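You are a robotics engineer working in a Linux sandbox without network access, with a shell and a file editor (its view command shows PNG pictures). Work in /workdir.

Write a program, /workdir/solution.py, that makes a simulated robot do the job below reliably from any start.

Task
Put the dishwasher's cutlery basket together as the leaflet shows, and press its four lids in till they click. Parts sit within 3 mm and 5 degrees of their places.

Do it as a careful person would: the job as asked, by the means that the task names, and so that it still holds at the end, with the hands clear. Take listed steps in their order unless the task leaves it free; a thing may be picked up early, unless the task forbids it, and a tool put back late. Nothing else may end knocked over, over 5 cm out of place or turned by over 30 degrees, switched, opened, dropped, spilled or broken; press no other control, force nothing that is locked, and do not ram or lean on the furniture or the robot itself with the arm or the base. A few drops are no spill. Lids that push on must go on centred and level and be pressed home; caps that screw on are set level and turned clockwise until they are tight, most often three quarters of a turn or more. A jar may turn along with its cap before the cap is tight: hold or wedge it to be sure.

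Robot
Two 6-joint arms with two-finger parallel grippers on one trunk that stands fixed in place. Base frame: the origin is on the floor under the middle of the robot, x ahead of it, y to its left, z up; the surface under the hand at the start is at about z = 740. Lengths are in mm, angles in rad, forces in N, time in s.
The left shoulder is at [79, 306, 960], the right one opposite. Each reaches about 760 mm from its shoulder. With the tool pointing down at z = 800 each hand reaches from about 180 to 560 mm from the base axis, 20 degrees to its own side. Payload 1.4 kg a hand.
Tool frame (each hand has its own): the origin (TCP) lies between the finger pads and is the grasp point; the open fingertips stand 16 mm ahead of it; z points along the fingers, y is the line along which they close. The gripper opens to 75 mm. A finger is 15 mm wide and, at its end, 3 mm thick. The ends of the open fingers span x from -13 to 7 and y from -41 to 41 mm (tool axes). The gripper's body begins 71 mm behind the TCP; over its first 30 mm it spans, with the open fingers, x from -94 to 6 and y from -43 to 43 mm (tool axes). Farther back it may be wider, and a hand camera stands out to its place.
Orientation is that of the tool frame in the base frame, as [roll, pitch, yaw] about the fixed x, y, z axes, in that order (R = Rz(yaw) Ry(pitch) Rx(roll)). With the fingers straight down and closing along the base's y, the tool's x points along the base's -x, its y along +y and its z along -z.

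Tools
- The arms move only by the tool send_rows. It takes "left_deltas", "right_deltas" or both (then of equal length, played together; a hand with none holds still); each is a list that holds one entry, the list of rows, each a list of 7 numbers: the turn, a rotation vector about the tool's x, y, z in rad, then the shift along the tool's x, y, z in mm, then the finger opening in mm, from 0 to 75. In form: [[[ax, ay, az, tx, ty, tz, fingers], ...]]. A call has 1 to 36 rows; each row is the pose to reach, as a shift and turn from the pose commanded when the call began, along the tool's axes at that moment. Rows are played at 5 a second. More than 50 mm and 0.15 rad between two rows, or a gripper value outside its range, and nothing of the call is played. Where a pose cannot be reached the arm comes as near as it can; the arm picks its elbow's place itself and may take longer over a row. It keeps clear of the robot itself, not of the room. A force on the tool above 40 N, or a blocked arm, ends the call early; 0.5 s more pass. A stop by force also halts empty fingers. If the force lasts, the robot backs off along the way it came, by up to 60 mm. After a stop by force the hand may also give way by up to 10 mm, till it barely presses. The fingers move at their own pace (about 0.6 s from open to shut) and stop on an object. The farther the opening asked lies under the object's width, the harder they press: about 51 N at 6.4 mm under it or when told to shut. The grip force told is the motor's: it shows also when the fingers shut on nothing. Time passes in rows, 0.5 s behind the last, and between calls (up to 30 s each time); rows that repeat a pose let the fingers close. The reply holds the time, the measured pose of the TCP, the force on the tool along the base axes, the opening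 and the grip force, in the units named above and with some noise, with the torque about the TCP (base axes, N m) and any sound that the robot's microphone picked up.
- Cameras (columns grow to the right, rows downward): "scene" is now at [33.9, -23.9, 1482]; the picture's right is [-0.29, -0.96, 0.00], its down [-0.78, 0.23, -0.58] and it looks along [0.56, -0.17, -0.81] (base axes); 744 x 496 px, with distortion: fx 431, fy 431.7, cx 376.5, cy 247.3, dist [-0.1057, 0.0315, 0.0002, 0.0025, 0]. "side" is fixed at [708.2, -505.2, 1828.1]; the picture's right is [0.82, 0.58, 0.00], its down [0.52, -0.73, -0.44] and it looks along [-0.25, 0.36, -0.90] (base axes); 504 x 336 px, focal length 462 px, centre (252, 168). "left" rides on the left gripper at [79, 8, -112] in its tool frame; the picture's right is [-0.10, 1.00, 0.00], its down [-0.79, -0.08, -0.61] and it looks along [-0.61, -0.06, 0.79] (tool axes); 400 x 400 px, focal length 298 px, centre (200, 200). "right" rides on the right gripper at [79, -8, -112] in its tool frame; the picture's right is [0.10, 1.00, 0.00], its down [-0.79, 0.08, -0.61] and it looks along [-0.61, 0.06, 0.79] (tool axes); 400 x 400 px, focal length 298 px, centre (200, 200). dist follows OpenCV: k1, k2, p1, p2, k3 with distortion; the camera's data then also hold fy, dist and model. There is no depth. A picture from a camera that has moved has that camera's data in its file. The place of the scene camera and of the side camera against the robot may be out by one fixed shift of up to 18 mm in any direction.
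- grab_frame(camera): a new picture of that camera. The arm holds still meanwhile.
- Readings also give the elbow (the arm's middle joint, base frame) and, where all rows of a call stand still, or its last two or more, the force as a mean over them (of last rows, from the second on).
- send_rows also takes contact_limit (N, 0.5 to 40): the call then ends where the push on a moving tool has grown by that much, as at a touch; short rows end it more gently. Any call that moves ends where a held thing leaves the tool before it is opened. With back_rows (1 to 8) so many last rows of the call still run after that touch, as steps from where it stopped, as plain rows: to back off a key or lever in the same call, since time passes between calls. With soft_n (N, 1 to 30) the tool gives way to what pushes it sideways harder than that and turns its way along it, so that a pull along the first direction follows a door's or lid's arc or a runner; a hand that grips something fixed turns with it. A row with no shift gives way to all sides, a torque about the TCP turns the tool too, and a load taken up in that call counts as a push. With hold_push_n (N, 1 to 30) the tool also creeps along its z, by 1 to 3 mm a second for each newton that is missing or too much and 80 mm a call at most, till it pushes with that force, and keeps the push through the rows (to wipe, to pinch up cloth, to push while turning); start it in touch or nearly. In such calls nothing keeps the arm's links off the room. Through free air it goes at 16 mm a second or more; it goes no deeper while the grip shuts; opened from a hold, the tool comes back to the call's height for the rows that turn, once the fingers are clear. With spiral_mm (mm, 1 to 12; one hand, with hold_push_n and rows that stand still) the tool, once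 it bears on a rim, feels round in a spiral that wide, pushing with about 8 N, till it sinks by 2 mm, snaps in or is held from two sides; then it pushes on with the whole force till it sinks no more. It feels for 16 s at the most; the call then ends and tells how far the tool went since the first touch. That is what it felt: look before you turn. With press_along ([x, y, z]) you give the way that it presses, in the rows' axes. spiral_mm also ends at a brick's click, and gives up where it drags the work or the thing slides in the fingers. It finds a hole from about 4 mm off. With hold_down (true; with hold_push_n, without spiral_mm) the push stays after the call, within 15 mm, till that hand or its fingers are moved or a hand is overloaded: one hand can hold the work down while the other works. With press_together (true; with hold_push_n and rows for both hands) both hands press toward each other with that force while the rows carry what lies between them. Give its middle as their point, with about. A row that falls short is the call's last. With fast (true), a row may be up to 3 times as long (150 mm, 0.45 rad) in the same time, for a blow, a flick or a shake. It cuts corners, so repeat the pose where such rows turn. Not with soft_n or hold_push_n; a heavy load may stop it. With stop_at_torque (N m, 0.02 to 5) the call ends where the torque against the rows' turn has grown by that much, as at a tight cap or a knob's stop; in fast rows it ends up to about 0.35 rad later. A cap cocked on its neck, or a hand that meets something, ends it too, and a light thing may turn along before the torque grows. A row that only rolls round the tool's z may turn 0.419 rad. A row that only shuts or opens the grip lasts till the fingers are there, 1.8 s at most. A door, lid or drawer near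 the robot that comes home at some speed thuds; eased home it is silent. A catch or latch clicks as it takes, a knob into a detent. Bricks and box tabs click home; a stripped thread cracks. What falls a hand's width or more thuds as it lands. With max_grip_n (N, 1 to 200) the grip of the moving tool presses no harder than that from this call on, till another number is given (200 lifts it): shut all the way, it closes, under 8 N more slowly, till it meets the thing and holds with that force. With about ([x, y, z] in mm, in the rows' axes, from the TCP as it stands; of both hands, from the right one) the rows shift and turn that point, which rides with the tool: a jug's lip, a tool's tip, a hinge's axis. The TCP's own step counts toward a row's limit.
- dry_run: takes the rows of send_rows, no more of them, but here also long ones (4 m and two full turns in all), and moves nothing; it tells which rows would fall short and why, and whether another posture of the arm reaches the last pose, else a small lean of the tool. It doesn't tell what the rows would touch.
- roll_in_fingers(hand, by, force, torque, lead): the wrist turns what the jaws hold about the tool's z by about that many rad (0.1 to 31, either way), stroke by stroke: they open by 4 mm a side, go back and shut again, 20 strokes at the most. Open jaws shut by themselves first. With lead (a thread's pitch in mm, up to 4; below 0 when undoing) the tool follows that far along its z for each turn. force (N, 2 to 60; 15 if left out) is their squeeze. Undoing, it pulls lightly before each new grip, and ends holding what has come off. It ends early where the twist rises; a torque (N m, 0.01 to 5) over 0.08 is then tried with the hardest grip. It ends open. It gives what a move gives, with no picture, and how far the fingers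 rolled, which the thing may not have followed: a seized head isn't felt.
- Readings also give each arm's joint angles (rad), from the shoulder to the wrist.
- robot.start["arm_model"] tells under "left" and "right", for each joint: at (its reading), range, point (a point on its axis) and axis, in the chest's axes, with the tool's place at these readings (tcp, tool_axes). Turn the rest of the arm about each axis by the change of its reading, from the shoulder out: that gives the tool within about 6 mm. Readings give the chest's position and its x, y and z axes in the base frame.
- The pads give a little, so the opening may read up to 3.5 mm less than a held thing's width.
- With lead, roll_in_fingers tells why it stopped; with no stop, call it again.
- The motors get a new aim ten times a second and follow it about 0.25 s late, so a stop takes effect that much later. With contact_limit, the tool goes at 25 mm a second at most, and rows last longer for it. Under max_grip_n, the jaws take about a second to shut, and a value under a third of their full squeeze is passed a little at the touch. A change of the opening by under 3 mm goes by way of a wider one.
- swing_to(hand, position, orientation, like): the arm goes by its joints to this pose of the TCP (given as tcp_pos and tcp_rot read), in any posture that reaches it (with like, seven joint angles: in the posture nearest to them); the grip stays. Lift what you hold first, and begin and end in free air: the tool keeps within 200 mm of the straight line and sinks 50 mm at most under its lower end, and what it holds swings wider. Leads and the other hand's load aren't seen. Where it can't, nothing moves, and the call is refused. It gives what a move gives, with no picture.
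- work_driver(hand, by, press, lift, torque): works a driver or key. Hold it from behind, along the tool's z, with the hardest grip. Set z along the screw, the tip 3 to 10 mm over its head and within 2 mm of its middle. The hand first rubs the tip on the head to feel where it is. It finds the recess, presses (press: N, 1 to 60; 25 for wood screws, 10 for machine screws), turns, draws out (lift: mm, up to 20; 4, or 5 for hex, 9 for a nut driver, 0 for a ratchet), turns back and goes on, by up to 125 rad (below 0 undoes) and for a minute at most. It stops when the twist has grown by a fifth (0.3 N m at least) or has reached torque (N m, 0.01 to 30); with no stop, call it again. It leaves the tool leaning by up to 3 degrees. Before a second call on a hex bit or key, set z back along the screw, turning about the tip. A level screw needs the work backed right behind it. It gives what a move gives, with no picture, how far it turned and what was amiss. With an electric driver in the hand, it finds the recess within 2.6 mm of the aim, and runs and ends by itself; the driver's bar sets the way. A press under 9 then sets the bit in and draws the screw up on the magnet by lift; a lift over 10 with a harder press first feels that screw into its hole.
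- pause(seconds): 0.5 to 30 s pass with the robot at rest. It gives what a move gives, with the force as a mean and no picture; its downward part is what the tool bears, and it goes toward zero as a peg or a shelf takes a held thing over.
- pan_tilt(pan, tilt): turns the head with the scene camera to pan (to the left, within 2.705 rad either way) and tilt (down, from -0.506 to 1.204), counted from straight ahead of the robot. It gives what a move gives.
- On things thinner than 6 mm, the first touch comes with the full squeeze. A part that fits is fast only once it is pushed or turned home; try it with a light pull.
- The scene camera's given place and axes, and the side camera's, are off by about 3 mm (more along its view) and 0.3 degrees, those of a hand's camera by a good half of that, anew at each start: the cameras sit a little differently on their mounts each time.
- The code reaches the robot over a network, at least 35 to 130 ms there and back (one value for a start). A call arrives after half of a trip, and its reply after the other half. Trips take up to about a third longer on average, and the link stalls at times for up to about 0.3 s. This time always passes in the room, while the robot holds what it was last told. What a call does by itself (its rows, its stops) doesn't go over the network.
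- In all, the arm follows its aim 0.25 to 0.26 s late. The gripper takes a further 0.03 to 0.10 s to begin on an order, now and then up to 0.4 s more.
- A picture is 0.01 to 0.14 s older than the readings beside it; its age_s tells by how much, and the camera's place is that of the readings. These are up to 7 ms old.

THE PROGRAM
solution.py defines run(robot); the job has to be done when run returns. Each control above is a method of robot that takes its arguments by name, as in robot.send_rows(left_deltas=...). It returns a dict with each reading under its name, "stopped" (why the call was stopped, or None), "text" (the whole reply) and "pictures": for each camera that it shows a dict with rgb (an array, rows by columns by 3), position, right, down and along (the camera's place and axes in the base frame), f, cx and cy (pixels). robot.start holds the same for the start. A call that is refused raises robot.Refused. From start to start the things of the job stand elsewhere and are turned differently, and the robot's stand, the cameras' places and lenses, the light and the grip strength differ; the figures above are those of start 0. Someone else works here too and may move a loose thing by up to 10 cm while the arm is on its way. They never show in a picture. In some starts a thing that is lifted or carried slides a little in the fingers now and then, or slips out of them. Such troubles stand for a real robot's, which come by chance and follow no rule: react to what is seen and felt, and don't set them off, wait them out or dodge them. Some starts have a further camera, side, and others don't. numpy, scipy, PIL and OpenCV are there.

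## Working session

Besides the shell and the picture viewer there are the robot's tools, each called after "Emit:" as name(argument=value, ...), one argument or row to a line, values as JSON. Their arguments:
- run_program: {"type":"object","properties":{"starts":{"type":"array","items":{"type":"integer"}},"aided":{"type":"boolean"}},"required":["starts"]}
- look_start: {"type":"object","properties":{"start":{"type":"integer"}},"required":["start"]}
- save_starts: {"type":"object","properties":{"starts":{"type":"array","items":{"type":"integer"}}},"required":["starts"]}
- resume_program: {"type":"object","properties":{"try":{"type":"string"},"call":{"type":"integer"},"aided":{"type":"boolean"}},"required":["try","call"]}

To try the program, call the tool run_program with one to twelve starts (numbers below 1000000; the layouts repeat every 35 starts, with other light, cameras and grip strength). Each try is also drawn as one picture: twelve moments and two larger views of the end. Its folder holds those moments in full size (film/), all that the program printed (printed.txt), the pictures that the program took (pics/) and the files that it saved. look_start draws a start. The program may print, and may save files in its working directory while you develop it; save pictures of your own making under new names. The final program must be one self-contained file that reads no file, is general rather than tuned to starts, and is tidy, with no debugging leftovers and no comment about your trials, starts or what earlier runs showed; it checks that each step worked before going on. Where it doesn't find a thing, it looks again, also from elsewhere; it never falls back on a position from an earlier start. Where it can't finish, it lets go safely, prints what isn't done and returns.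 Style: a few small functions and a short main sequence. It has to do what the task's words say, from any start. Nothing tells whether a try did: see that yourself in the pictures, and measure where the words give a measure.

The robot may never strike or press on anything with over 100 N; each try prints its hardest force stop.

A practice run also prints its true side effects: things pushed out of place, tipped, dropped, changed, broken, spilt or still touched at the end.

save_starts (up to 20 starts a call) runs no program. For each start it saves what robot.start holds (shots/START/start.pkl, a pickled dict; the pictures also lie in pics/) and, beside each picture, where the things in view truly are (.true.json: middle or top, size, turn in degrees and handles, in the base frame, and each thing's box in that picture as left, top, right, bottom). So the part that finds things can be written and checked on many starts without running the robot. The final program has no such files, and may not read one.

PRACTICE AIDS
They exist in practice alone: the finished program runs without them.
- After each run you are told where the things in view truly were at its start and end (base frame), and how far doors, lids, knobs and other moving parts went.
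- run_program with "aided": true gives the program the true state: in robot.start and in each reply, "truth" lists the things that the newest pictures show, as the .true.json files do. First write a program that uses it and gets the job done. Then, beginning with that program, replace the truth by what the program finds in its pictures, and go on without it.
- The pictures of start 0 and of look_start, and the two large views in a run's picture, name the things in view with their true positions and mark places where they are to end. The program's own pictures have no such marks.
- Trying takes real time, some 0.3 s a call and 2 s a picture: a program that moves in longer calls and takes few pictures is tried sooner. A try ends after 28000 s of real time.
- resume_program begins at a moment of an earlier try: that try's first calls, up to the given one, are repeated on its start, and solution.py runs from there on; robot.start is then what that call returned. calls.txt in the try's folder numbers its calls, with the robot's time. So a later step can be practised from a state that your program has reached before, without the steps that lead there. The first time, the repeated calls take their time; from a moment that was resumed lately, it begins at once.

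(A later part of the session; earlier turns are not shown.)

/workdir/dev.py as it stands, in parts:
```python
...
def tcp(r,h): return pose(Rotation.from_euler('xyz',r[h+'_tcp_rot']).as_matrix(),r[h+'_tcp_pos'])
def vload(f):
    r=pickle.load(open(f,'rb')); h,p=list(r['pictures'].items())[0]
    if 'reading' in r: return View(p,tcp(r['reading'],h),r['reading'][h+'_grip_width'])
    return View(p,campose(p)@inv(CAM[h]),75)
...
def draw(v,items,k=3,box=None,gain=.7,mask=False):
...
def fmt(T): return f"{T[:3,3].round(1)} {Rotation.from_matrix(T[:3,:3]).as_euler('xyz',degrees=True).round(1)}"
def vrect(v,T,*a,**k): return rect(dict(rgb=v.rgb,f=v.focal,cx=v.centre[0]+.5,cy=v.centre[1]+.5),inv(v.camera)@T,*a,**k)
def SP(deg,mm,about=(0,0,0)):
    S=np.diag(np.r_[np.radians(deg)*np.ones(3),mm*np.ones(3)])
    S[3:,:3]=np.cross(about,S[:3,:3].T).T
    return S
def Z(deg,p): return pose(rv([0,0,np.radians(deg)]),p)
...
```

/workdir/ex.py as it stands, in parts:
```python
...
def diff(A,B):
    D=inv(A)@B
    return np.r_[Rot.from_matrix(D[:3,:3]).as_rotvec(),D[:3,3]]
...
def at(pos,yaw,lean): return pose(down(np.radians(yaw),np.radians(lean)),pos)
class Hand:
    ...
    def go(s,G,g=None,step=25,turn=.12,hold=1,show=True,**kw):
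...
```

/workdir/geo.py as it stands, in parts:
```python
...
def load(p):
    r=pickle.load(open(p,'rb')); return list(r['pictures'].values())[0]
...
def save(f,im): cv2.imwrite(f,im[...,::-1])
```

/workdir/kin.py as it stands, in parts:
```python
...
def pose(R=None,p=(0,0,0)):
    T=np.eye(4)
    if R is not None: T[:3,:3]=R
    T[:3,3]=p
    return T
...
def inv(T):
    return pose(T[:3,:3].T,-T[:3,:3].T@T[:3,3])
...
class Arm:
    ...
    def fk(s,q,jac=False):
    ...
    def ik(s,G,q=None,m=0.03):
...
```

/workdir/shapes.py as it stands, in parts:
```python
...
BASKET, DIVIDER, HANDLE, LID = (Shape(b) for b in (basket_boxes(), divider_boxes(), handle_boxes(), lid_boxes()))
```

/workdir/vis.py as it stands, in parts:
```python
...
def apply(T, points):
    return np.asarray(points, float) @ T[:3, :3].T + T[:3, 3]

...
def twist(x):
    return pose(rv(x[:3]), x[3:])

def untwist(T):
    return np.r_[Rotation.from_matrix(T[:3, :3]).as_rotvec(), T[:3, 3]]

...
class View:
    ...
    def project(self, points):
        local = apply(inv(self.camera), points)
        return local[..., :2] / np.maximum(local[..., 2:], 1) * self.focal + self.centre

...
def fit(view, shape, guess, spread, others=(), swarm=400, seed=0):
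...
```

```bash
cd /workdir; cat > c2.py <<'E'
from dev import *
from kin import Arm
from scipy.optimize import least_squares
np.set_printoptions(linewidth=200,suppress=True)
D=pickle.load(open('v/cal.pkl','rb'))
for s in (19,26,8,13):
    st=pickle.load(open(f'shots/{s}/start.pkl','rb'))
    for h in ('left','right'):
        A=Arm(st,h);d=[v for k,v in D.items() if k[:2]==(s,h)]
        Qs=[A.ik(T,Q,0)[0] for Q,T,_,_ in d]
        print(s,h,'fk err',np.round(max(np.linalg.norm((A.fk(Q)-T)[:3,3]) for Q,T,_,_ in d),1))
        for name,sig in (('off',[.05]*6+[.003]*3+[1.5]*3+[.002,.002,.008,.5,.5,.5]+[1e-6]*6),('off+tool',[.05]*6+[.03]*3+[10]*3+[.002,.002,.008,.5,.5,.5]+[1e-6]*6),('gain',[.05]*6+[.003]*3+[1.5]*3+[.002,.002,.008,.5,.5,.5]+[.02]*6)):
            sig=np.array(sig)
            def res(x):
                y=x*sig;C=pose(None,[480,0,790])
                return np.r_[np.concatenate([untwist(inv(tr)@C@twist(y[12:18])@inv(C)@A.fk(q+y[:6]+y[18:]*(q-A.at))@twist(y[6:12]))*([573]*3+[3]*3) for q,(Q,T,tr,_) in zip(Qs,d)]),x]
            r=least_squares(res,np.zeros(24));e=r.fun[:-24].reshape(-1,6)/([10]*3+[3]*3);y=r.x*sig
            print('   ',name,'rms',e.std(0).round(2),'off deg',np.degrees(y[:6]).round(1),'tool',np.degrees(y[6:9]).round(1),y[9:12].round(1),(y[18:]*100).round(1) if name=='gain' else '')
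E
python3 c2.py
```

```text
19 left fk err 0.8
    off rms [0.08 0.06 0.09 0.46 0.81 0.47] off deg [ 0.3 -0.1  0.4 -1.2  0.3  1. ] tool [-0.3  0.2  0. ] [-2.9 -0.8  2. ] 
    off+tool rms [0.08 0.06 0.09 0.47 0.81 0.48] off deg [ 0.2 -0.1  0.4 -1.2  0.3  0.9] tool [-0.3  0.3 -0.3] [-2.8 -1.2  2.5] 
    gain rms [0.07 0.06 0.09 0.43 0.81 0.45] off deg [ 0.4 -0.3  0.3 -0.8  0.3  0.9] tool [-0.3  0.   0. ] [-3.2 -0.7  2.7] [-0.2  0.5  0.2 -0.2 -1.4  0.1]
19 right fk err 0.7
    off rms [0.07 0.08 0.15 0.42 0.51 0.28] off deg [ 0.6 -0.2  0.3 -0.4  1.9  0.7] tool [0.1 0.2 0. ] [ 0.3  0.1 -4.2] 
    off+tool rms [0.07 0.08 0.15 0.42 0.5  0.28] off deg [ 0.6 -0.2  0.4 -0.5  1.9  0.5] tool [0.1 0.3 0.2] [ 0.2  0.2 -5.1] 
    gain rms [0.05 0.08 0.13 0.39 0.46 0.3 ] off deg [ 0.7  0.1 -0.3 -0.   2.   0.6] tool [0.1 0.3 0. ] [ 0.5 -0.  -4. ] [-0.4  0.4  0.7 -0.1  0.4  0.1]
26 left fk err 0.8
    off rms [0.04 0.05 0.09 0.45 0.61 0.38] off deg [-0.8  0.2  0.   1.4 -1.   1. ] tool [ 0.1  0.3 -0. ] [-0.9  0.8 -0.8] 
    off+tool rms [0.04 0.05 0.09 0.45 0.61 0.39] off deg [-0.8  0.3 -0.   1.4 -1.   0.7] tool [ 0.1  0.4 -0.3] [-1.1  0.7 -1.2] 
    gain rms [0.04 0.06 0.09 0.4  0.6  0.28] off deg [-0.8  0.7 -0.6  1.8 -1.   0.9] tool [ 0.   0.3 -0. ] [-0.6  0.7 -1.7] [-1.1  0.4  1.   0.8 -0.5 -0.1]
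26 right fk err 0.9
    off rms [0.06 0.12 0.1  0.57 0.46 0.43] off deg [ 0.4 -0.1  0.6  0.1  2.   2.9] tool [-0.3  0.3  0. ] [-2.5  0.8  3.7] 
    off+tool rms [0.06 0.12 0.1  0.57 0.46 0.43] off deg [ 0.4 -0.1  0.6  0.1  2.   2.1] tool [-0.3  0.3  0.7] [-2.3  1.3  4.3] 
    gain rms [0.05 0.08 0.09 0.59 0.45 0.36] off deg [ 0.4 -0.1  1.  -0.2  2.   3. ] tool [-0.2  0.4  0. ] [-2.3  0.8  1.9] [-0.4  0.6  0.8  1.6  0.7 -0. ]
8 left fk err 1.1
    off rms [0.07 0.1  0.12 0.49 0.72 0.73] off deg [ 0.  -0.2  0.7 -1.2  0.5  1.4] tool [0.  0.1 0. ] [-0.  -0.7 -1.2] 
    off+tool rms [0.07 0.1  0.12 0.49 0.71 0.72] off deg [ 0.  -0.1  0.7 -1.3  0.5  1.1] tool [ 0.   0.1 -0.4] [-0.3 -1.  -1.7] 
    gain rms [0.09 0.12 0.1  0.41 0.65 0.61] off deg [ 0.3 -0.6  0.5 -1.1  0.7  1.3] tool [ 0.1 -0.  -0. ] [ 0.2 -0.4 -0.1] [-0.2  0.5 -0.6 -1.2 -0.6  0.2]
8 right fk err 0.7
    off rms [0.12 0.37 0.12 1.27 0.81 0.82] off deg [-0.6  0.5 -0.3  1.4 -0.4  1.5] tool [0.1 0.4 0. ] [-2.4 -1.1  0.8] 
    off+tool rms [0.12 0.37 0.12 1.27 0.81 0.82] off deg [-0.6  0.5 -0.3  1.3 -0.4  1.1] tool [0.1 0.4 0.4] [-2.4 -0.8  0.9] 
    gain rms [0.12 0.37 0.1  1.15 0.77 0.72] off deg [ 0.3  1.3 -1.1  1.8 -0.3  1.4] tool [-0.   0.3  0. ] [-1.1 -1.5 -1.3] [-4.5  0.4  1.   0.9 -1.4 -0.4]
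13 left fk err 0.7
    off rms [0.06 0.13 0.12 0.53 0.5  0.38] off deg [-0.5 -0.2  0.8  0.1 -0.2  0.1] tool [-0.2  0.2 -0. ] [-0.3  2.3  0. ] 
    off+tool rms [0.06 0.13 0.12 0.53 0.51 0.38] off deg [-0.5 -0.2  0.8  0.1 -0.2  0.1] tool [-0.2  0.2 -0.1] [-0.4  2.3 -0. ] 
    gain rms [0.05 0.1  0.11 0.49 0.48 0.37] off deg [-0.5 -0.4  0.8  0.6 -0.2  0.1] tool [-0.2  0.3 -0. ] [-0.2  2.4  0.7] [0.1 1.1 1.2 1.5 0.2 0.2]
13 right fk err 0.9
    off rms [0.07 0.09 0.14 0.32 0.51 0.51] off deg [ 0.7 -0.3  0.6 -1.2  0.8 -1.6] tool [ 0.1  0.3 -0. ] [ 0.2 -0.3 -1.9] 
    off+tool rms [0.07 0.09 0.14 0.33 0.51 0.5 ] off deg [ 0.7 -0.3  0.6 -1.2  0.8 -1.2] tool [ 0.1  0.3 -0.4] [ 0.  -0.6 -2.3] 
    gain rms [0.06 0.07 0.11 0.32 0.49 0.35] off deg [ 0.7 -0.7  0.7 -0.8  0.8 -1.6] tool [ 0.1  0.2 -0. ] [ 0.2 -0.4 -0.5] [ 0.1  1.1  0.5  0.3 -0.7  0.3]
```

```bash
cd /workdir; cat > solution.py <<'E'
import sys; sys.path.insert(0,'/workdir')
from ex import *
def run(robot):
    R=Hand(robot,'right');L=Hand(robot,'left')
    L.go(at([280,400,1000],0,0),show=False)
    R.go(at([330,-100,900],0,0),show=False)
    for yaw,lean,z in [(0,0,765),(0,-15,765),(0,15,765),(90,0,765),(135,0,765),(-45,0,765),(90,15,765),(90,0,850),(90,0,880),(90,0,910),(90,0,940),(0,0,800),(0,0,830),(0,0,860)]:
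        G0=at([330,-100,z],yaw,lean)
        rows=[[float(x) for x in diff(R.cmd,G0)]+[30]]+[[float(x) for x in diff(R.cmd,at([330-8*i,-100,z],yaw,lean))]+[30] for i in range(1,32)]
        t=robot.dry_run(right_deltas=[rows])['text']
        print(yaw,lean,z,t[:210])
    r=R.go(at([150,-100,765],0,0));print(r['text'][-400:]);print([k for k in r if 'left' not in k and 'right_' not in k])
E
cat > g7.py <<'E'
from dev import *
from shapes import *
import glob
o=[]
for s in range(0,12):
    st=pickle.load(open(f'shots/{s}/start.pkl','rb'))
    p=st['pictures']['right'];v=View(p,tcp(st,'right'),75)
    print(s,p['f'],fmt(inv(v.tool)@v.camera),v.project(apply(v.tool,[[0,-37.5,16],[0,37.5,16]])).round(1).ravel())
    im=cv2.resize(np.hstack([p['rgb'][140:185,110:145],p['rgb'][140:185,262:297]]),None,fx=3,fy=3,interpolation=cv2.INTER_CUBIC)
    for (u,w),x0 in zip(v.project(apply(v.tool,[[0,-37.5,16],[0,37.5,16]])),(110,262-35)): cv2.circle(im,(int((u+.5-x0)*3),int((w+.5-140)*3)),1,(255,0,0),-1)
    o.append(im)
top=np.vstack([np.hstack(o[:6]),np.hstack(o[6:])])
v=vload('runs/004_start11/a14.pkl');W,s,q=fit(v,LID,Z(-5,[259,-69,740]),SP(1,3));print(fmt(W),s,q)
v2=vload('runs/003_start11/a5.pkl');W2,s,q=fit(v2,LID,Z(4,[248,34,740]),SP(1,3));print(fmt(W2),s,q)
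b=np.hstack([vrect(v,W,[0,0,8],[1,0,0],[0,1,0],(-52.5,52.5),(-30,30),6,gain=.6),vrect(v2,W2,[0,0,8],[1,0,0],[0,1,0],(-52.5,52.5),(-30,30),6,gain=.6)])
c=np.hstack([draw(v,[(LID,W)],3,(120,0,330,160)),draw(v2,[(LID,W2)],6,(295,145,400,225))])
save('v/a.png',np.vstack([top,b,c]))
E
python3 g7.py
```

```text
0 297.5 [  78.9   -7.2 -112.2] [-37.7   0.   84.5] [123.5 162.1 271.7 174.3]
1 297.5 [  79.3   -7.9 -112.5] [-37.8  -0.1  84.4] [125.3 162.  273.  174.6]
2 297.5 [  79.    -7.9 -112.6] [-37.7  -0.   84.4] [125.  161.7 272.7 174.1]
3 297.5 [  79.3   -8.  -112.4] [-37.8   0.1  84.4] [124.6 162.4 272.4 174.7]
4 297.5 [  78.6   -7.8 -112.5] [-37.8   0.1  84.4] [124.1 160.9 272.2 173.4]
5 297.5 [  78.7   -8.2 -112.5] [-37.8  -0.   84.4] [125.5 160.8 273.6 173.3]
6 297.5 [  78.8   -8.3 -112.7] [-37.7  -0.   84.5] [125.9 161.2 273.6 173.5]
7 297.5 [  79.1   -8.1 -112.3] [-37.8   0.   84.4] [124.9 162.  272.8 174.3]
8 297.5 [  78.6   -7.7 -112.6] [-37.6   0.1  84.4] [124.  161.5 272.1 173.8]
9 297.5 [  79.3   -7.4 -112.3] [-37.8  -0.   84.5] [124.1 162.2 272.  174.5]
10 297.5 [  78.6   -8.  -112.6] [-37.7   0.1  84.4] [124.6 161.3 272.6 173.7]
11 297.5 [  79.2   -7.2 -112.7] [-37.8  -0.   84.4] [123.6 161.6 271.3 174.1]
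[257.5 -69.7 742.1] [-0.1  0.1 -5.4] 64.97386646444248 0.9463979021076088
[244.9  31.2 742.8] [0.3 0.5 3.7] 17.00876550681329 0.5675513958499597
```

Emit:
run_program(
  starts=[24],
  aided=true,
)

```text
start 24: the program ran to its end; ended at 6 s after 17 calls; force stops 0; side effects: none; picture: runs/008_start24/film.png
truly, at the start (base frame, mm): dishwasher cutlery basket middle [615.0, -19.0, 787.0], turned 20.0 degrees; basket divider middle [553.0, 218.0, 787.0], turned 0.0 degrees; basket divider middle [553.0, 178.0, 787.0], turned 0.0 degrees; basket divider middle [553.0, 138.0, 787.0], turned 0.0 degrees; basket handle middle [545.0, -178.0, 813.0], turned 14.0 degrees; slotted basket lid middle [435.0, 283.0, 751.0], turned -60.0 degrees; slotted basket lid middle [421.0, 127.0, 751.0], turned -171.0 degrees; slotted basket lid middle [437.0, -26.0, 751.0], turned -90.0 degrees; slotted basket lid middle [399.0, -173.0, 751.0], turned -105.0 degrees; toothed window arm middle [424.0, 430.0, 746.0], turned -88.0 degrees; gear cover middle [428.0, 601.0, 752.0], turned -90.0 degrees; handle stand middle [545.0, -178.0, 751.0], turned 14.0 degrees; toothed window arm middle [508.0, 430.0, 746.0], turned -93.0 degrees; bronze foot bearing middle [525.0, 556.0, 746.0], turned -90.0 degrees; thumb nut middle [525.0, 616.0, 747.0], turned -90.0 degrees; spacer ring middle [600.0, 411.0, 744.0], turned -90.0 degrees
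truly, at the end (base frame, mm): dishwasher cutlery basket middle [615.0, -19.0, 787.0], turned 20.0 degrees; basket divider middle [553.0, 218.0, 787.0], turned 0.0 degrees; basket divider middle [553.0, 178.0, 787.0], turned 0.0 degrees; basket divider middle [553.0, 138.0, 787.0], turned 0.0 degrees; basket handle middle [545.0, -178.0, 813.0], turned 14.0 degrees; slotted basket lid middle [435.0, 283.0, 751.0], turned -60.0 degrees; slotted basket lid middle [421.0, 127.0, 751.0], turned -171.0 degrees; slotted basket lid middle [437.0, -26.0, 751.0], turned -90.0 degrees; slotted basket lid middle [399.0, -173.0, 751.0], turned -105.0 degrees; toothed window arm middle [424.0, 430.0, 746.0], turned -88.0 degrees; toothed window arm middle [508.0, 430.0, 746.0], turned -93.0 degrees; gear cover middle [428.0, 601.0, 752.0], turned -90.0 degrees; handle stand middle [545.0, -178.0, 751.0], turned 14.0 degrees; bronze foot bearing middle [525.0, 556.0, 746.0], turned -90.0 degrees; spacer ring middle [600.0, 411.0, 744.0], turned -90.0 degrees; thumb nut middle [525.0, 616.0, 747.0], turned -90.0 degrees
 10.0 mm and 0.0 rad; no clear posture reaches the l
135 0 765 right hand would fall short: row 9, 10, 11, 12, 13, 14, 15, 16, 17, 18, 19, 20, 21, 22, 23, 24, 25, 26, 27, 28, 29, 30, 31, 32 (row 9: the arm would meet the robot's body; short by 8.0 mm and 0.0 rad; no clear 
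-45 0 765 right hand would fall short: row 17, 18, 19, 20, 21, 22, 23, 24, 25, 26, 27, 28, 29, 30, 31, 32 (row 17: the arm would meet the robot's body; short by 9.0 mm and 0.0 rad; no clear posture reaches the last pose 
90 15 765 right hand would fall short: row 15, 16, 17, 18, 19, 20, 21, 22, 23, 24, 25, 26, 27, 28, 29, 30, 31, 32 (row 15: the arm would meet the robot's body; short by 10.0 mm and 0.0 rad; no clear posture reaches the l
90 0 850 right hand would fall short: row 17, 18, 19, 20, 21, 22, 23, 24, 25, 26, 27, 28, 29, 30, 31, 32 (row 17: the arm would meet the robot's body; short by 7.0 mm and 0.0 rad; no clear posture reaches the last pose 
90 0 880 every row is in reach
90 0 910 every row is in reach
90 0 940 every row is in reach
0 0 800 right hand would fall short: row 22, 23, 24, 25, 26, 27, 28, 29, 30, 31, 32 (row 22: the arm would meet the robot's body; short by 10.0 mm and 0.0 rad; no clear posture reaches the last pose from here)
0 0 830 right hand would fall short: row 22, 23, 24, 25, 26, 27, 28, 29, 30, 31, 32 (row 22: the arm would meet the robot's body; short by 10.0 mm and 0.0 rad; no clear posture reaches the last pose from here)
0 0 860 right hand would fall short: row 22, 23, 24, 25, 26, 27, 28, 29, 30, 31, 32 (row 22: the arm would meet the robot's body; short by 9.0 mm and 0.0 rad; no clear posture reaches the last pose from here)
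right t 5.9 cmd [ 150. -100.  765.] off [22.4  2.  19.6] [-0.5 -0.1 -0.1] F [2.1, 0.0, 1.1] w 75.2 None ["right hand out of reach, approached as far as the arm can: row 9 (row 9: the arm would meet the robot's body; short by 27.0 mm and 0.0 rad)"]
ight_joint angles: [0.909, 0.26, 0.0, 2.405, 0.468, 1.567, 0.908]
right_elbow: [113.8, -228.8, 1214.2]
right hand out of reach, approached as far as the arm can: row 9 (row 9: the arm would meet the robot's body; short by 27.0 mm and 0.0 rad)
right joints allow a turn about the tool's z of: [0.0, 0.0]
chest position: [0.2, 0.1, 960.0]
chest axes: [[1.0, 0.0, 0.0], [0.0, 1.0, 0.0], [0.0, 0.0, 1.0]]
['stopped', 'text', 'time', 'right hand out of reach, approached as far as the arm can', "right joints allow a turn about the tool's z of", 'chest position', 'chest axes', 'truth', 'pictures']
```

View /workdir/v/a.png

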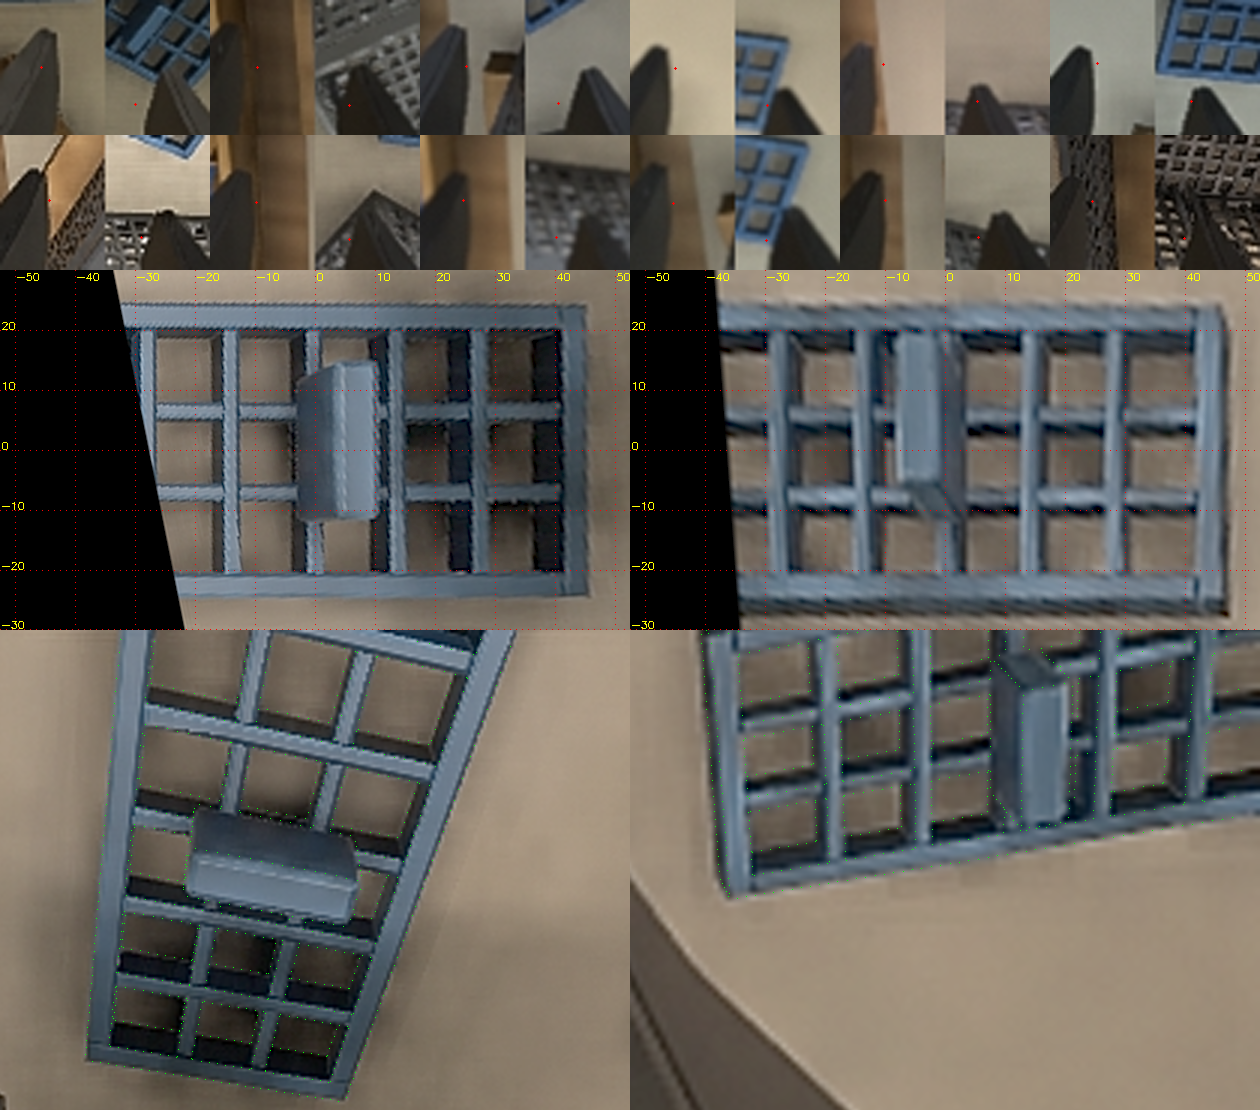

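```bash
cd /workdir; ls; cat kin.py ex.py vis.py shapes.py dev.py
```

```text
__pycache__
c1.py
c2.py
dev.py
ex.py
g1.py
g2.py
g3.py
g4.py
g5.py
g6.py
g7.py
geo.py
kin.py
mont.py
pics
runs
shapes.py
shots
solution.py
start0
trk.py
up.py
v
vis.py
import numpy as np
from scipy.spatial.transform import Rotation as Rot
def pose(R=None,p=(0,0,0)):
    T=np.eye(4)
    if R is not None: T[:3,:3]=R
    T[:3,3]=p
    return T
def rv(v): return Rot.from_rotvec(v).as_matrix()
def inv(T):
    return pose(T[:3,:3].T,-T[:3,:3].T@T[:3,3])
def down(yaw=0,lean=0):
    # tool pointing down, heading yaw, fingers leaning forward by lean
    return rv([0,0,yaw])@rv([0,-lean,0])@np.diag([-1.,1,-1])
class Arm:
    def __init__(s,start,hand):
        m=start['arm_model'][hand]; k=[0,1,3,4,5,6]
        C=np.array(start['chest axes']).T; c=np.array(start['chest position'])
        s.at=np.array(m['at'])[k]; s.rng=np.array(m['range'])[k]
        s.pt=np.array(m['point'])[k]@C.T+c; s.ax=np.array(m['axis'])[k]@C.T
        s.ax/=np.linalg.norm(s.ax,axis=1)[:,None]
        s.T0=pose(Rot.from_matrix(C@np.array(m['tool_axes']).T).as_matrix(),C@m['tcp']+c)
    def fk(s,q,jac=False):
        T=np.eye(4);A=[];P=[]
        for a,p,d in zip(s.ax,s.pt,q-s.at):
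            A.append(T[:3,:3]@a);P.append(T[:3,:3]@p+T[:3,3])
            R=rv(a*d);T=T@pose(R,p-R@p)
        T=T@s.T0
        if not jac: return T
        A=np.array(A);P=np.array(P)
        return T,np.vstack([np.cross(A,T[:3,3]-P).T,A.T])
    def ik(s,G,q=None,m=0.03):
        q=s.at.copy() if q is None else q.copy()
        w=np.array([1,1,1,200,200,200.])
        for i in range(60):
            T,J=s.fk(q,True)
            e=np.r_[G[:3,3]-T[:3,3],Rot.from_matrix(G[:3,:3]@T[:3,:3].T).as_rotvec()]*w
            if np.linalg.norm(e)<.1: break
            J=J*w[:,None]
            d=np.linalg.solve(J.T@J+100*np.eye(6),J.T@e)
            d*=min(1,.4/np.abs(d).max())
            q=np.clip(q+d,s.rng[:,0]+m,s.rng[:,1]-m)
        return q,np.linalg.norm(e)
import numpy as np, pickle, cv2
from kin import *
def tcp(r,h): return pose(Rot.from_euler('xyz',r[h+'_tcp_rot']).as_matrix(),r[h+'_tcp_pos'])
def diff(A,B):
    D=inv(A)@B
    return np.r_[Rot.from_matrix(D[:3,:3]).as_rotvec(),D[:3,3]]
def look(pos,yaw,lean,h):
    R=down(np.radians(yaw),np.radians(lean))
    return pose(R,np.array(pos)-R@np.array([79,8 if h=='left' else -8,-112]))
def at(pos,yaw,lean): return pose(down(np.radians(yaw),np.radians(lean)),pos)
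class Hand:
    def __init__(s,robot,h):
        s.robot=robot;s.h=h;s.r=robot.start;s.cmd=tcp(s.r,h);s.g=75.;s.n=0;s.arm=Arm(robot.start,h)
    def go(s,G,g=None,step=25,turn=.12,hold=1,show=True,**kw):
        q,e=s.arm.ik(G)
        if e>1: print('UNREACH',G[:3,3].round(),e.round(1),q.round(2)); G=s.arm.fk(q)
        if g is not None: s.g=g
        d=diff(s.cmd,G)
        n=int(np.ceil(max(np.linalg.norm(d[3:])/step,np.linalg.norm(d[:3])/turn,1e-6)))
        n=min(n,36-hold)
        rows=[list(d*(i+1)/n)+[s.g] for i in range(n)]+[list(d)+[s.g]]*hold
        s.r=s.robot.send_rows(**{s.h+'_deltas':[[[float(x) for x in r] for r in rows]]},**kw)
        s.cmd=G.copy()
        if show:
            e=tcp(s.r,s.h)
            print(s.h,'t',s.r['time'],'cmd',G[:3,3].round(1),'off',(e[:3,3]-G[:3,3]).round(1),np.degrees(diff(G,e)[:3]).round(1),'F',s.r[s.h+'_ft_force'],'w',s.r[s.h+'_grip_width'],s.r['stopped'],[l for l in s.r['text'].split('\n') if not l.startswith(('time','left_','right_','chest','left joints','right joints','head'))])
        return s.r
    def snap(s,name):
        r=s.robot.grab_frame(camera=s.h)
        r['reading']=s.r
        pickle.dump(r,open(name+'.pkl','wb'))
        return r
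import cv2
import numpy as np
from scipy.ndimage import gaussian_filter1d
from scipy.spatial.transform import Rotation
from kin import pose, rv, inv

def box(x, y, z):
    return np.sort(np.array([x, y, z], float).T, axis=0)

def lattice(x, y, z, cells, bar=2.6, frame=4.0):
    whole, bars = box(x, y, z), []
    for axis in np.flatnonzero(cells):
        lo, hi = whole[:, axis]
        middles = np.linspace(lo + frame, hi - frame, cells[axis] + 1)[1:-1]
        for span in [(lo, lo + frame), (hi - frame, hi)] + [(m - bar / 2, m + bar / 2) for m in middles]:
            bars.append(whole.copy())
            bars[-1][:, axis] = span
    return bars

def mirrored(boxes, *axes):
    for axis in axes:
        boxes = boxes + [np.sort(b * (1 - 2 * np.eye(3)[axis]), axis=0) for b in boxes]
    return boxes

class Shape:
    def __init__(self, boxes, step=1.5, piece=20.0):
        self.boxes = np.unique(np.round(boxes, 3), axis=0)
        rows = []
        for b in self.boxes:
            for axis in range(3):
                j, k = (axis + 1) % 3, (axis + 2) % 3
                ticks = (np.arange(np.ceil(b[0, axis] / step - .3), np.floor(b[1, axis] / step - .7) + 1) + .5) * step
                for side_j in (0, 1):
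                    for side_k in (0, 1):
                        row = np.tile([0., 0, 0, axis, 2 * side_j - 1, 2 * side_k - 1], (len(ticks), 1))
                        row[:, axis], row[:, j], row[:, k] = ticks, b[side_j, j], b[side_k, k]
                        rows.append(row)
        rows = np.unique(np.vstack(rows), axis=0)
        axis = rows[:, 3].astype(int)
        u, v = np.eye(3)[(axis + 1) % 3] * rows[:, 4:5], np.eye(3)[(axis + 2) % 3] * rows[:, 5:6]
        keep = np.ones(len(rows), bool)
        for b in self.boxes:
            for out in (u + v, u - v, v - u):
                probe = rows[:, :3] + .1 * out
                keep &= ~((probe > b[0]) & (probe < b[1])).all(1)
        self.points, self.tangent, self.u, self.v = rows[keep, :3], np.eye(3)[axis[keep]], u[keep], v[keep]
        key = np.c_[np.where(self.tangent > 0, np.round(self.points / piece), self.points), rows[keep, 3:]]
        self.piece = np.unique(key, axis=0, return_inverse=True)[1].ravel()
        self.long = np.bincount(self.piece)[self.piece] * step > .88 * piece
        self.step = step

def apply(T, points):
    return np.asarray(points, float) @ T[:3, :3].T + T[:3, 3]

def hidden(boxes, eye, points):
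    slope = (1 / (points - eye + 1e-9)).astype(np.float32)
    corners = (boxes - eye).astype(np.float32)
    enter = np.zeros((len(points), len(boxes)), np.float32)
    leave = np.ones_like(enter)
    for axis in range(3):
        a, b = np.outer(slope[:, axis], corners[:, 0, axis]), np.outer(slope[:, axis], corners[:, 1, axis])
        enter, leave = np.maximum(enter, np.minimum(a, b)), np.minimum(leave, np.maximum(a, b))
    return (enter < leave).any(1)

def twist(x):
    return pose(rv(x[:3]), x[3:])

def untwist(T):
    return np.r_[Rotation.from_matrix(T[:3, :3]).as_rotvec(), T[:3, 3]]

FINGER = np.array([(x, y, z) for x, y, z in [(-8, 0, 16), (2, 0, 16), (-8, 3, 16), (2, 3, 16), (6, 0, -71), (6, 27, -71),
                                             (-60, 0, -71), (-60, 27, -71), (4, 0, 0), (4, 4, 0)]], float)

TINT=1.5
DENS=1.
class View:
    def __init__(self, picture, tool, opening):
        self.rgb = picture['rgb']
        self.focal, self.centre = picture['f'], np.array([picture['cx'], picture['cy']]) - .5
        axes = np.c_[picture['right'], picture['down'], picture['along']]
        self.camera = pose(Rotation.from_matrix(axes).as_matrix(), picture['position'])
        self.tool = tool
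        light = np.log(self.rgb.astype(np.float32) + 15)
        grey = cv2.GaussianBlur(light.mean(2), (0, 0), .6)
        tint = cv2.GaussianBlur(light[..., 0] - light[..., 2], (0, 0), .8) * TINT
        slope = np.dstack([cv2.Sobel(plane, cv2.CV_32F, dx, 1 - dx, ksize=1) for plane in (grey, tint) for dx in (1, 0)])
        energy = cv2.GaussianBlur((slope ** 2).sum(2), (0, 0), 2.5)
        self.free = np.ones(grey.shape, np.uint8)
        self.free[298:] = 0
        for side in (-1, 1):
            finger = (FINGER + [0, opening / 2, 0]) * [1, side, 1]
            cv2.fillConvexPoly(self.free, cv2.convexHull(self.project(apply(tool, finger)).astype(np.int32)), 0)
        self.free = cv2.erode(self.free, np.ones((7, 7), np.uint8), borderValue=0)
        self.slope = slope / np.sqrt(energy + .03 ** 2)[..., None] * self.free[..., None]

    def project(self, points):
        local = apply(inv(self.camera), points)
        return local[..., :2] / np.maximum(local[..., 2:], 1) * self.focal + self.centre

    def sees(self, points):
        pixel = np.clip(np.round(self.project(points)), 0, np.array(self.free.shape[::-1]) - 1).astype(int)
        return self.free[pixel[..., 1], pixel[..., 0]] > 0

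    def visible(self, shape, T, others=()):
        eye = self.camera[:3, 3]
        to_eye = apply(inv(T), eye) - shape.points
        points = apply(T, shape.points + .05 * (shape.u + shape.v))
        shown = (((to_eye * shape.u).sum(1) > 0) | ((to_eye * shape.v).sum(1) > 0)) & self.sees(points)
        for body, place in [*others, (shape, T)]:
            shown[shown] = ~hidden(body.boxes, apply(inv(place), eye), apply(inv(place), points[shown]))
        return np.flatnonzero(shown)

    def profiles(self, shape, T, shown, reach):
        shown = shown[np.argsort(shape.piece[shown], kind='stable')]
        points = shape.points[shown]
        pixel = self.project(apply(T, points))
        along = (self.project(apply(T, points + .1 * shape.tangent[shown])) - pixel) * 10 * shape.step
        length = np.linalg.norm(along, axis=1) + 1e-9
        normal = along[:, ::-1] * [-1, 1] / length[:, None]
        nudges = np.diag([1e-4] * 3 + [1e-2] * 3)
        rate = np.stack([((self.project(apply(T @ twist(x), points)) - pixel) * normal).sum(1) / x.sum() for x in nudges], 1)
        offsets = np.arange(-reach, reach + .1, .5, dtype=np.float32)
        normal = normal.astype(np.float32)
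        found = cv2.remap(self.slope, pixel[:, None].astype(np.float32) + offsets[:, None] * normal[:, None], None, cv2.INTER_LINEAR)
        across = found[..., 0::2] * normal[:, None, :1] + found[..., 1::2] * normal[:, None, 1:]
        starts = np.flatnonzero(np.diff(shape.piece[shown], prepend=-1))
        total = np.add.reduceat(length, starts)
        share = (length / np.repeat(total, np.diff(starts, append=len(length)))).astype(np.float32)
        strength = np.minimum((np.add.reduceat(across * share[:, None, None], starts) ** 2).sum(2), 2)
        strength -= gaussian_filter1d(strength, 8, axis=1, mode='reflect')
        cell = tuple(np.clip(pixel[:, ::-1], 0, np.array(self.free.shape) - 1).astype(int).T)
        crowd = np.zeros(self.free.shape, np.float32)
        np.add.at(crowd, cell, length)
        crowd = cv2.GaussianBlur(crowd, (0, 0), 2)[cell] * 5
        weight = np.add.reduceat(length / np.maximum(crowd, 1) ** DENS, starts) / 30
        return strength, np.add.reduceat(rate * share[:, None], starts), weight


def climb(tables, spread, start, swarm, blurs, keep=8):
    strength, rate, weight = tables
    rate, weight = (rate @ spread).astype(np.float32), weight.astype(np.float32)
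    reach, base = (strength.shape[1] - 1) / 4, np.arange(len(weight), dtype=np.int32) * strength.shape[1]

    def judge(x):
        at = np.clip(2 * (x.astype(np.float32) @ rate.T + reach), 0, 4 * reach - .01)
        index = at.astype(np.int32)
        at -= index
        index += base
        value = (smooth[index] * (1 - at) + smooth[index + 1] * at) @ weight - .5 * ((x + start) ** 2).sum(1)
        return value, ((slope[index] * (1 - at) + slope[index + 1] * at) * weight) @ rate - (x + start)

    x = swarm
    for blur in blurs:
        smooth = gaussian_filter1d(strength, 2 * blur + .1, axis=1, mode='constant')
        slope = np.gradient(smooth, .5, axis=1)
        curve = np.abs(np.gradient(slope, .5, axis=1)).mean(1) @ weight / weight.sum()
        smooth, slope = smooth.ravel(), slope.ravel()
        solve = np.linalg.inv((rate.T * weight) @ rate * curve + np.eye(len(start)))
        gain = np.ones((len(x), 1))
        score, uphill = judge(x)
        for _ in range(7):
            trial = x + gain * (uphill @ solve)
            new_score, new_uphill = judge(trial)
            better = (new_score > score)[:, None]
            x, uphill, gain = np.where(better, trial, x), np.where(better, new_uphill, uphill), gain * np.where(better, 1.5, .3)
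            score = np.maximum(score, new_score)
        best = np.argsort(-score)[:max(len(x) // 2, keep)]
        x, score = x[best], score[best]
    picks = []
    for i in range(len(x)):
        if len(picks) < keep and (np.abs((x[picks] - x[i]) @ rate.T).mean(1) > .7).all():
            picks.append(i)
    return start + x[picks], score[picks]


def fit(view, shape, guess, spread, others=(), swarm=400, seed=0):
    random = np.random.default_rng(seed)
    zero = np.zeros(spread.shape[1])
    place = lambda x: guess @ twist(spread @ x)

    def polish(x, shown, size, count, keep=1):
        tables = view.profiles(shape, place(x), shown, 10)
        rate = tables[1] @ spread
        scatter = np.linalg.cholesky(np.linalg.inv(rate.T @ rate / len(rate) * len(zero) / size ** 2 + np.eye(len(zero))))
        steps = random.normal(size=(count, len(zero))) @ scatter.T
        steps[0] = 0
        xs, scores = climb(tables, spread, x, steps, (.6, .3, 0), keep)
        return scores[0], xs[0], tables[2].sum()

    shown = view.visible(shape, guess, others)
    if len(shown) < 20:
        return guess, 0., 0.
    starts = [zero]
    outline = shown[shape.long[shown]]
    if len(outline) > 20:
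        rate = view.profiles(shape, guess, outline, 1)[1] @ spread
        tables = view.profiles(shape, guess, outline, int(np.clip(3 * np.median(np.linalg.norm(rate, axis=1)) + 5, 8, 60)))
        for blurs in ((3, 1.5, .7), (1.5, .7)):
            starts += list(climb(tables, spread, zero, random.normal(size=(swarm, len(zero))), blurs, 3)[0])
    results = sorted((polish(x, shown, 3, 60) for x in starts), key=lambda r: -r[0])
    fit.log = [round(float(r[0]), 1) for r in results]
    x = results[0][1]
    shown = view.visible(shape, place(x), others)
    if len(shown) < 20:
        return guess, 0., 0.
    score, x, total = polish(polish(x, shown, 3, 100)[1], shown, .5, 4)
    return place(x), float(score), float(score / total)
from vis import *
def basket_boxes():
    boxes = lattice((-101, 101), (-55, 55), (0, 3), (24, 13, 0))
    boxes += mirrored(lattice((-101, 101), (52.5, 55), (3, 83), (20, 0, 7)) + [box((-101, 101), (52.5, 55), (83, 95))], 1)
    boxes += mirrored(lattice((98.5, 101), (-52.5, 52.5), (3, 83), (0, 10, 7)) + [box((98.5, 101), (-55, 55), (83, 95))], 0)
    rails = [box((2.1, 4.6), (48, 52.5), (3, 92)), box((44.65, 47.15), (48, 52.5), (3, 83)),
             box((51.35, 53.85), (48, 52.5), (3, 83)), box((94, 98.5), (2.1, 4.6), (3, 83))]
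    ledges = [box((4.6, 20), (48.5, 52.5), (82, 86)), box((94.5, 98.5), (20, 52.5), (82, 86))]
    return boxes + mirrored(rails + ledges, 0, 1)
def divider_boxes():
    thick = (-1.5, 1.5)
    return lattice((-51.5, 51.5), thick, (0, 41), (10, 0, 3)) + mirrored(lattice((2.5, 51.5), thick, (41, 83), (4, 0, 4)), 0)
def handle_boxes():
    thick = (-1.5, 1.5)
    legs = lattice((2.5, 46.75), thick, (0, 43), (4, 0, 4)) + lattice((51.75, 97.5), thick, (0, 43), (4, 0, 4))
    return (lattice((-97.5, 97.5), thick, (43, 92), (20, 0, 4)) + [box((-39, 39), (-4.5, 4.5), (122, 133.5))]
            + mirrored(legs + [box((28, 36), thick, (92, 122))], 0))
def lid_boxes():
    return lattice((-45.5, 45.5), (-24.5, 24.5), (0, 8), (6, 3, 0)) + [box((-3.5, 3.5), (-12, 12), (8, 22))]
BASKET, DIVIDER, HANDLE, LID = (Shape(b) for b in (basket_boxes(), divider_boxes(), handle_boxes(), lid_boxes()))
from vis import *
import pickle
from geo import rect,save,load,campose
def tcp(r,h): return pose(Rotation.from_euler('xyz',r[h+'_tcp_rot']).as_matrix(),r[h+'_tcp_pos'])
def vload(f):
    r=pickle.load(open(f,'rb')); h,p=list(r['pictures'].items())[0]
    if 'reading' in r: return View(p,tcp(r['reading'],h),r['reading'][h+'_grip_width'])
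    return View(p,campose(p)@inv(CAM[h]),75)
CAM={}
_s=pickle.load(open('/workdir/shots/0/start.pkl','rb'))
for h in('left','right'): CAM[h]=inv(tcp(_s,h))@campose(_s['pictures'][h])
def draw(v,items,k=3,box=None,gain=.7,mask=False):
    im=cv2.resize((255*(v.rgb/255.)**gain).astype(np.uint8),None,fx=k,fy=k,interpolation=cv2.INTER_CUBIC)
    if mask:
        m=cv2.resize(v.free,None,fx=k,fy=k,interpolation=cv2.INTER_NEAREST); im[...,0][m==0]=np.minimum(im[...,0][m==0].astype(int)+50,255)
    for i,(sh,T) in enumerate(items):
        uv=((v.project(apply(T,sh.points[v.visible(sh,T,items[:i]+items[i+1:])]))+.5)*k).astype(int)
        im[np.clip(uv[:,1],0,im.shape[0]-1),np.clip(uv[:,0],0,im.shape[1]-1)]=[(0,255,0),(255,0,0),(255,255,0),(0,255,255),(255,0,255)][i%5]
    if box: im=im[int(box[1]*k):int(box[3]*k),int(box[0]*k):int(box[2]*k)]
    return im
def fmt(T): return f"{T[:3,3].round(1)} {Rotation.from_matrix(T[:3,:3]).as_euler('xyz',degrees=True).round(1)}"
def vrect(v,T,*a,**k): return rect(dict(rgb=v.rgb,f=v.focal,cx=v.centre[0]+.5,cy=v.centre[1]+.5),inv(v.camera)@T,*a,**k)
def SP(deg,mm,about=(0,0,0)):
    S=np.diag(np.r_[np.radians(deg)*np.ones(3),mm*np.ones(3)])
    S[3:,:3]=np.cross(about,S[:3,:3].T).T
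    return S
def Z(deg,p): return pose(rv([0,0,np.radians(deg)]),p)
def truth(f,name): return [Z(t['yaw'],[*t['centre'][:2],t['foot_top_z'][0]]) for t in pickle.load(open(f,'rb'))['truth'] if name in t['name']]
```

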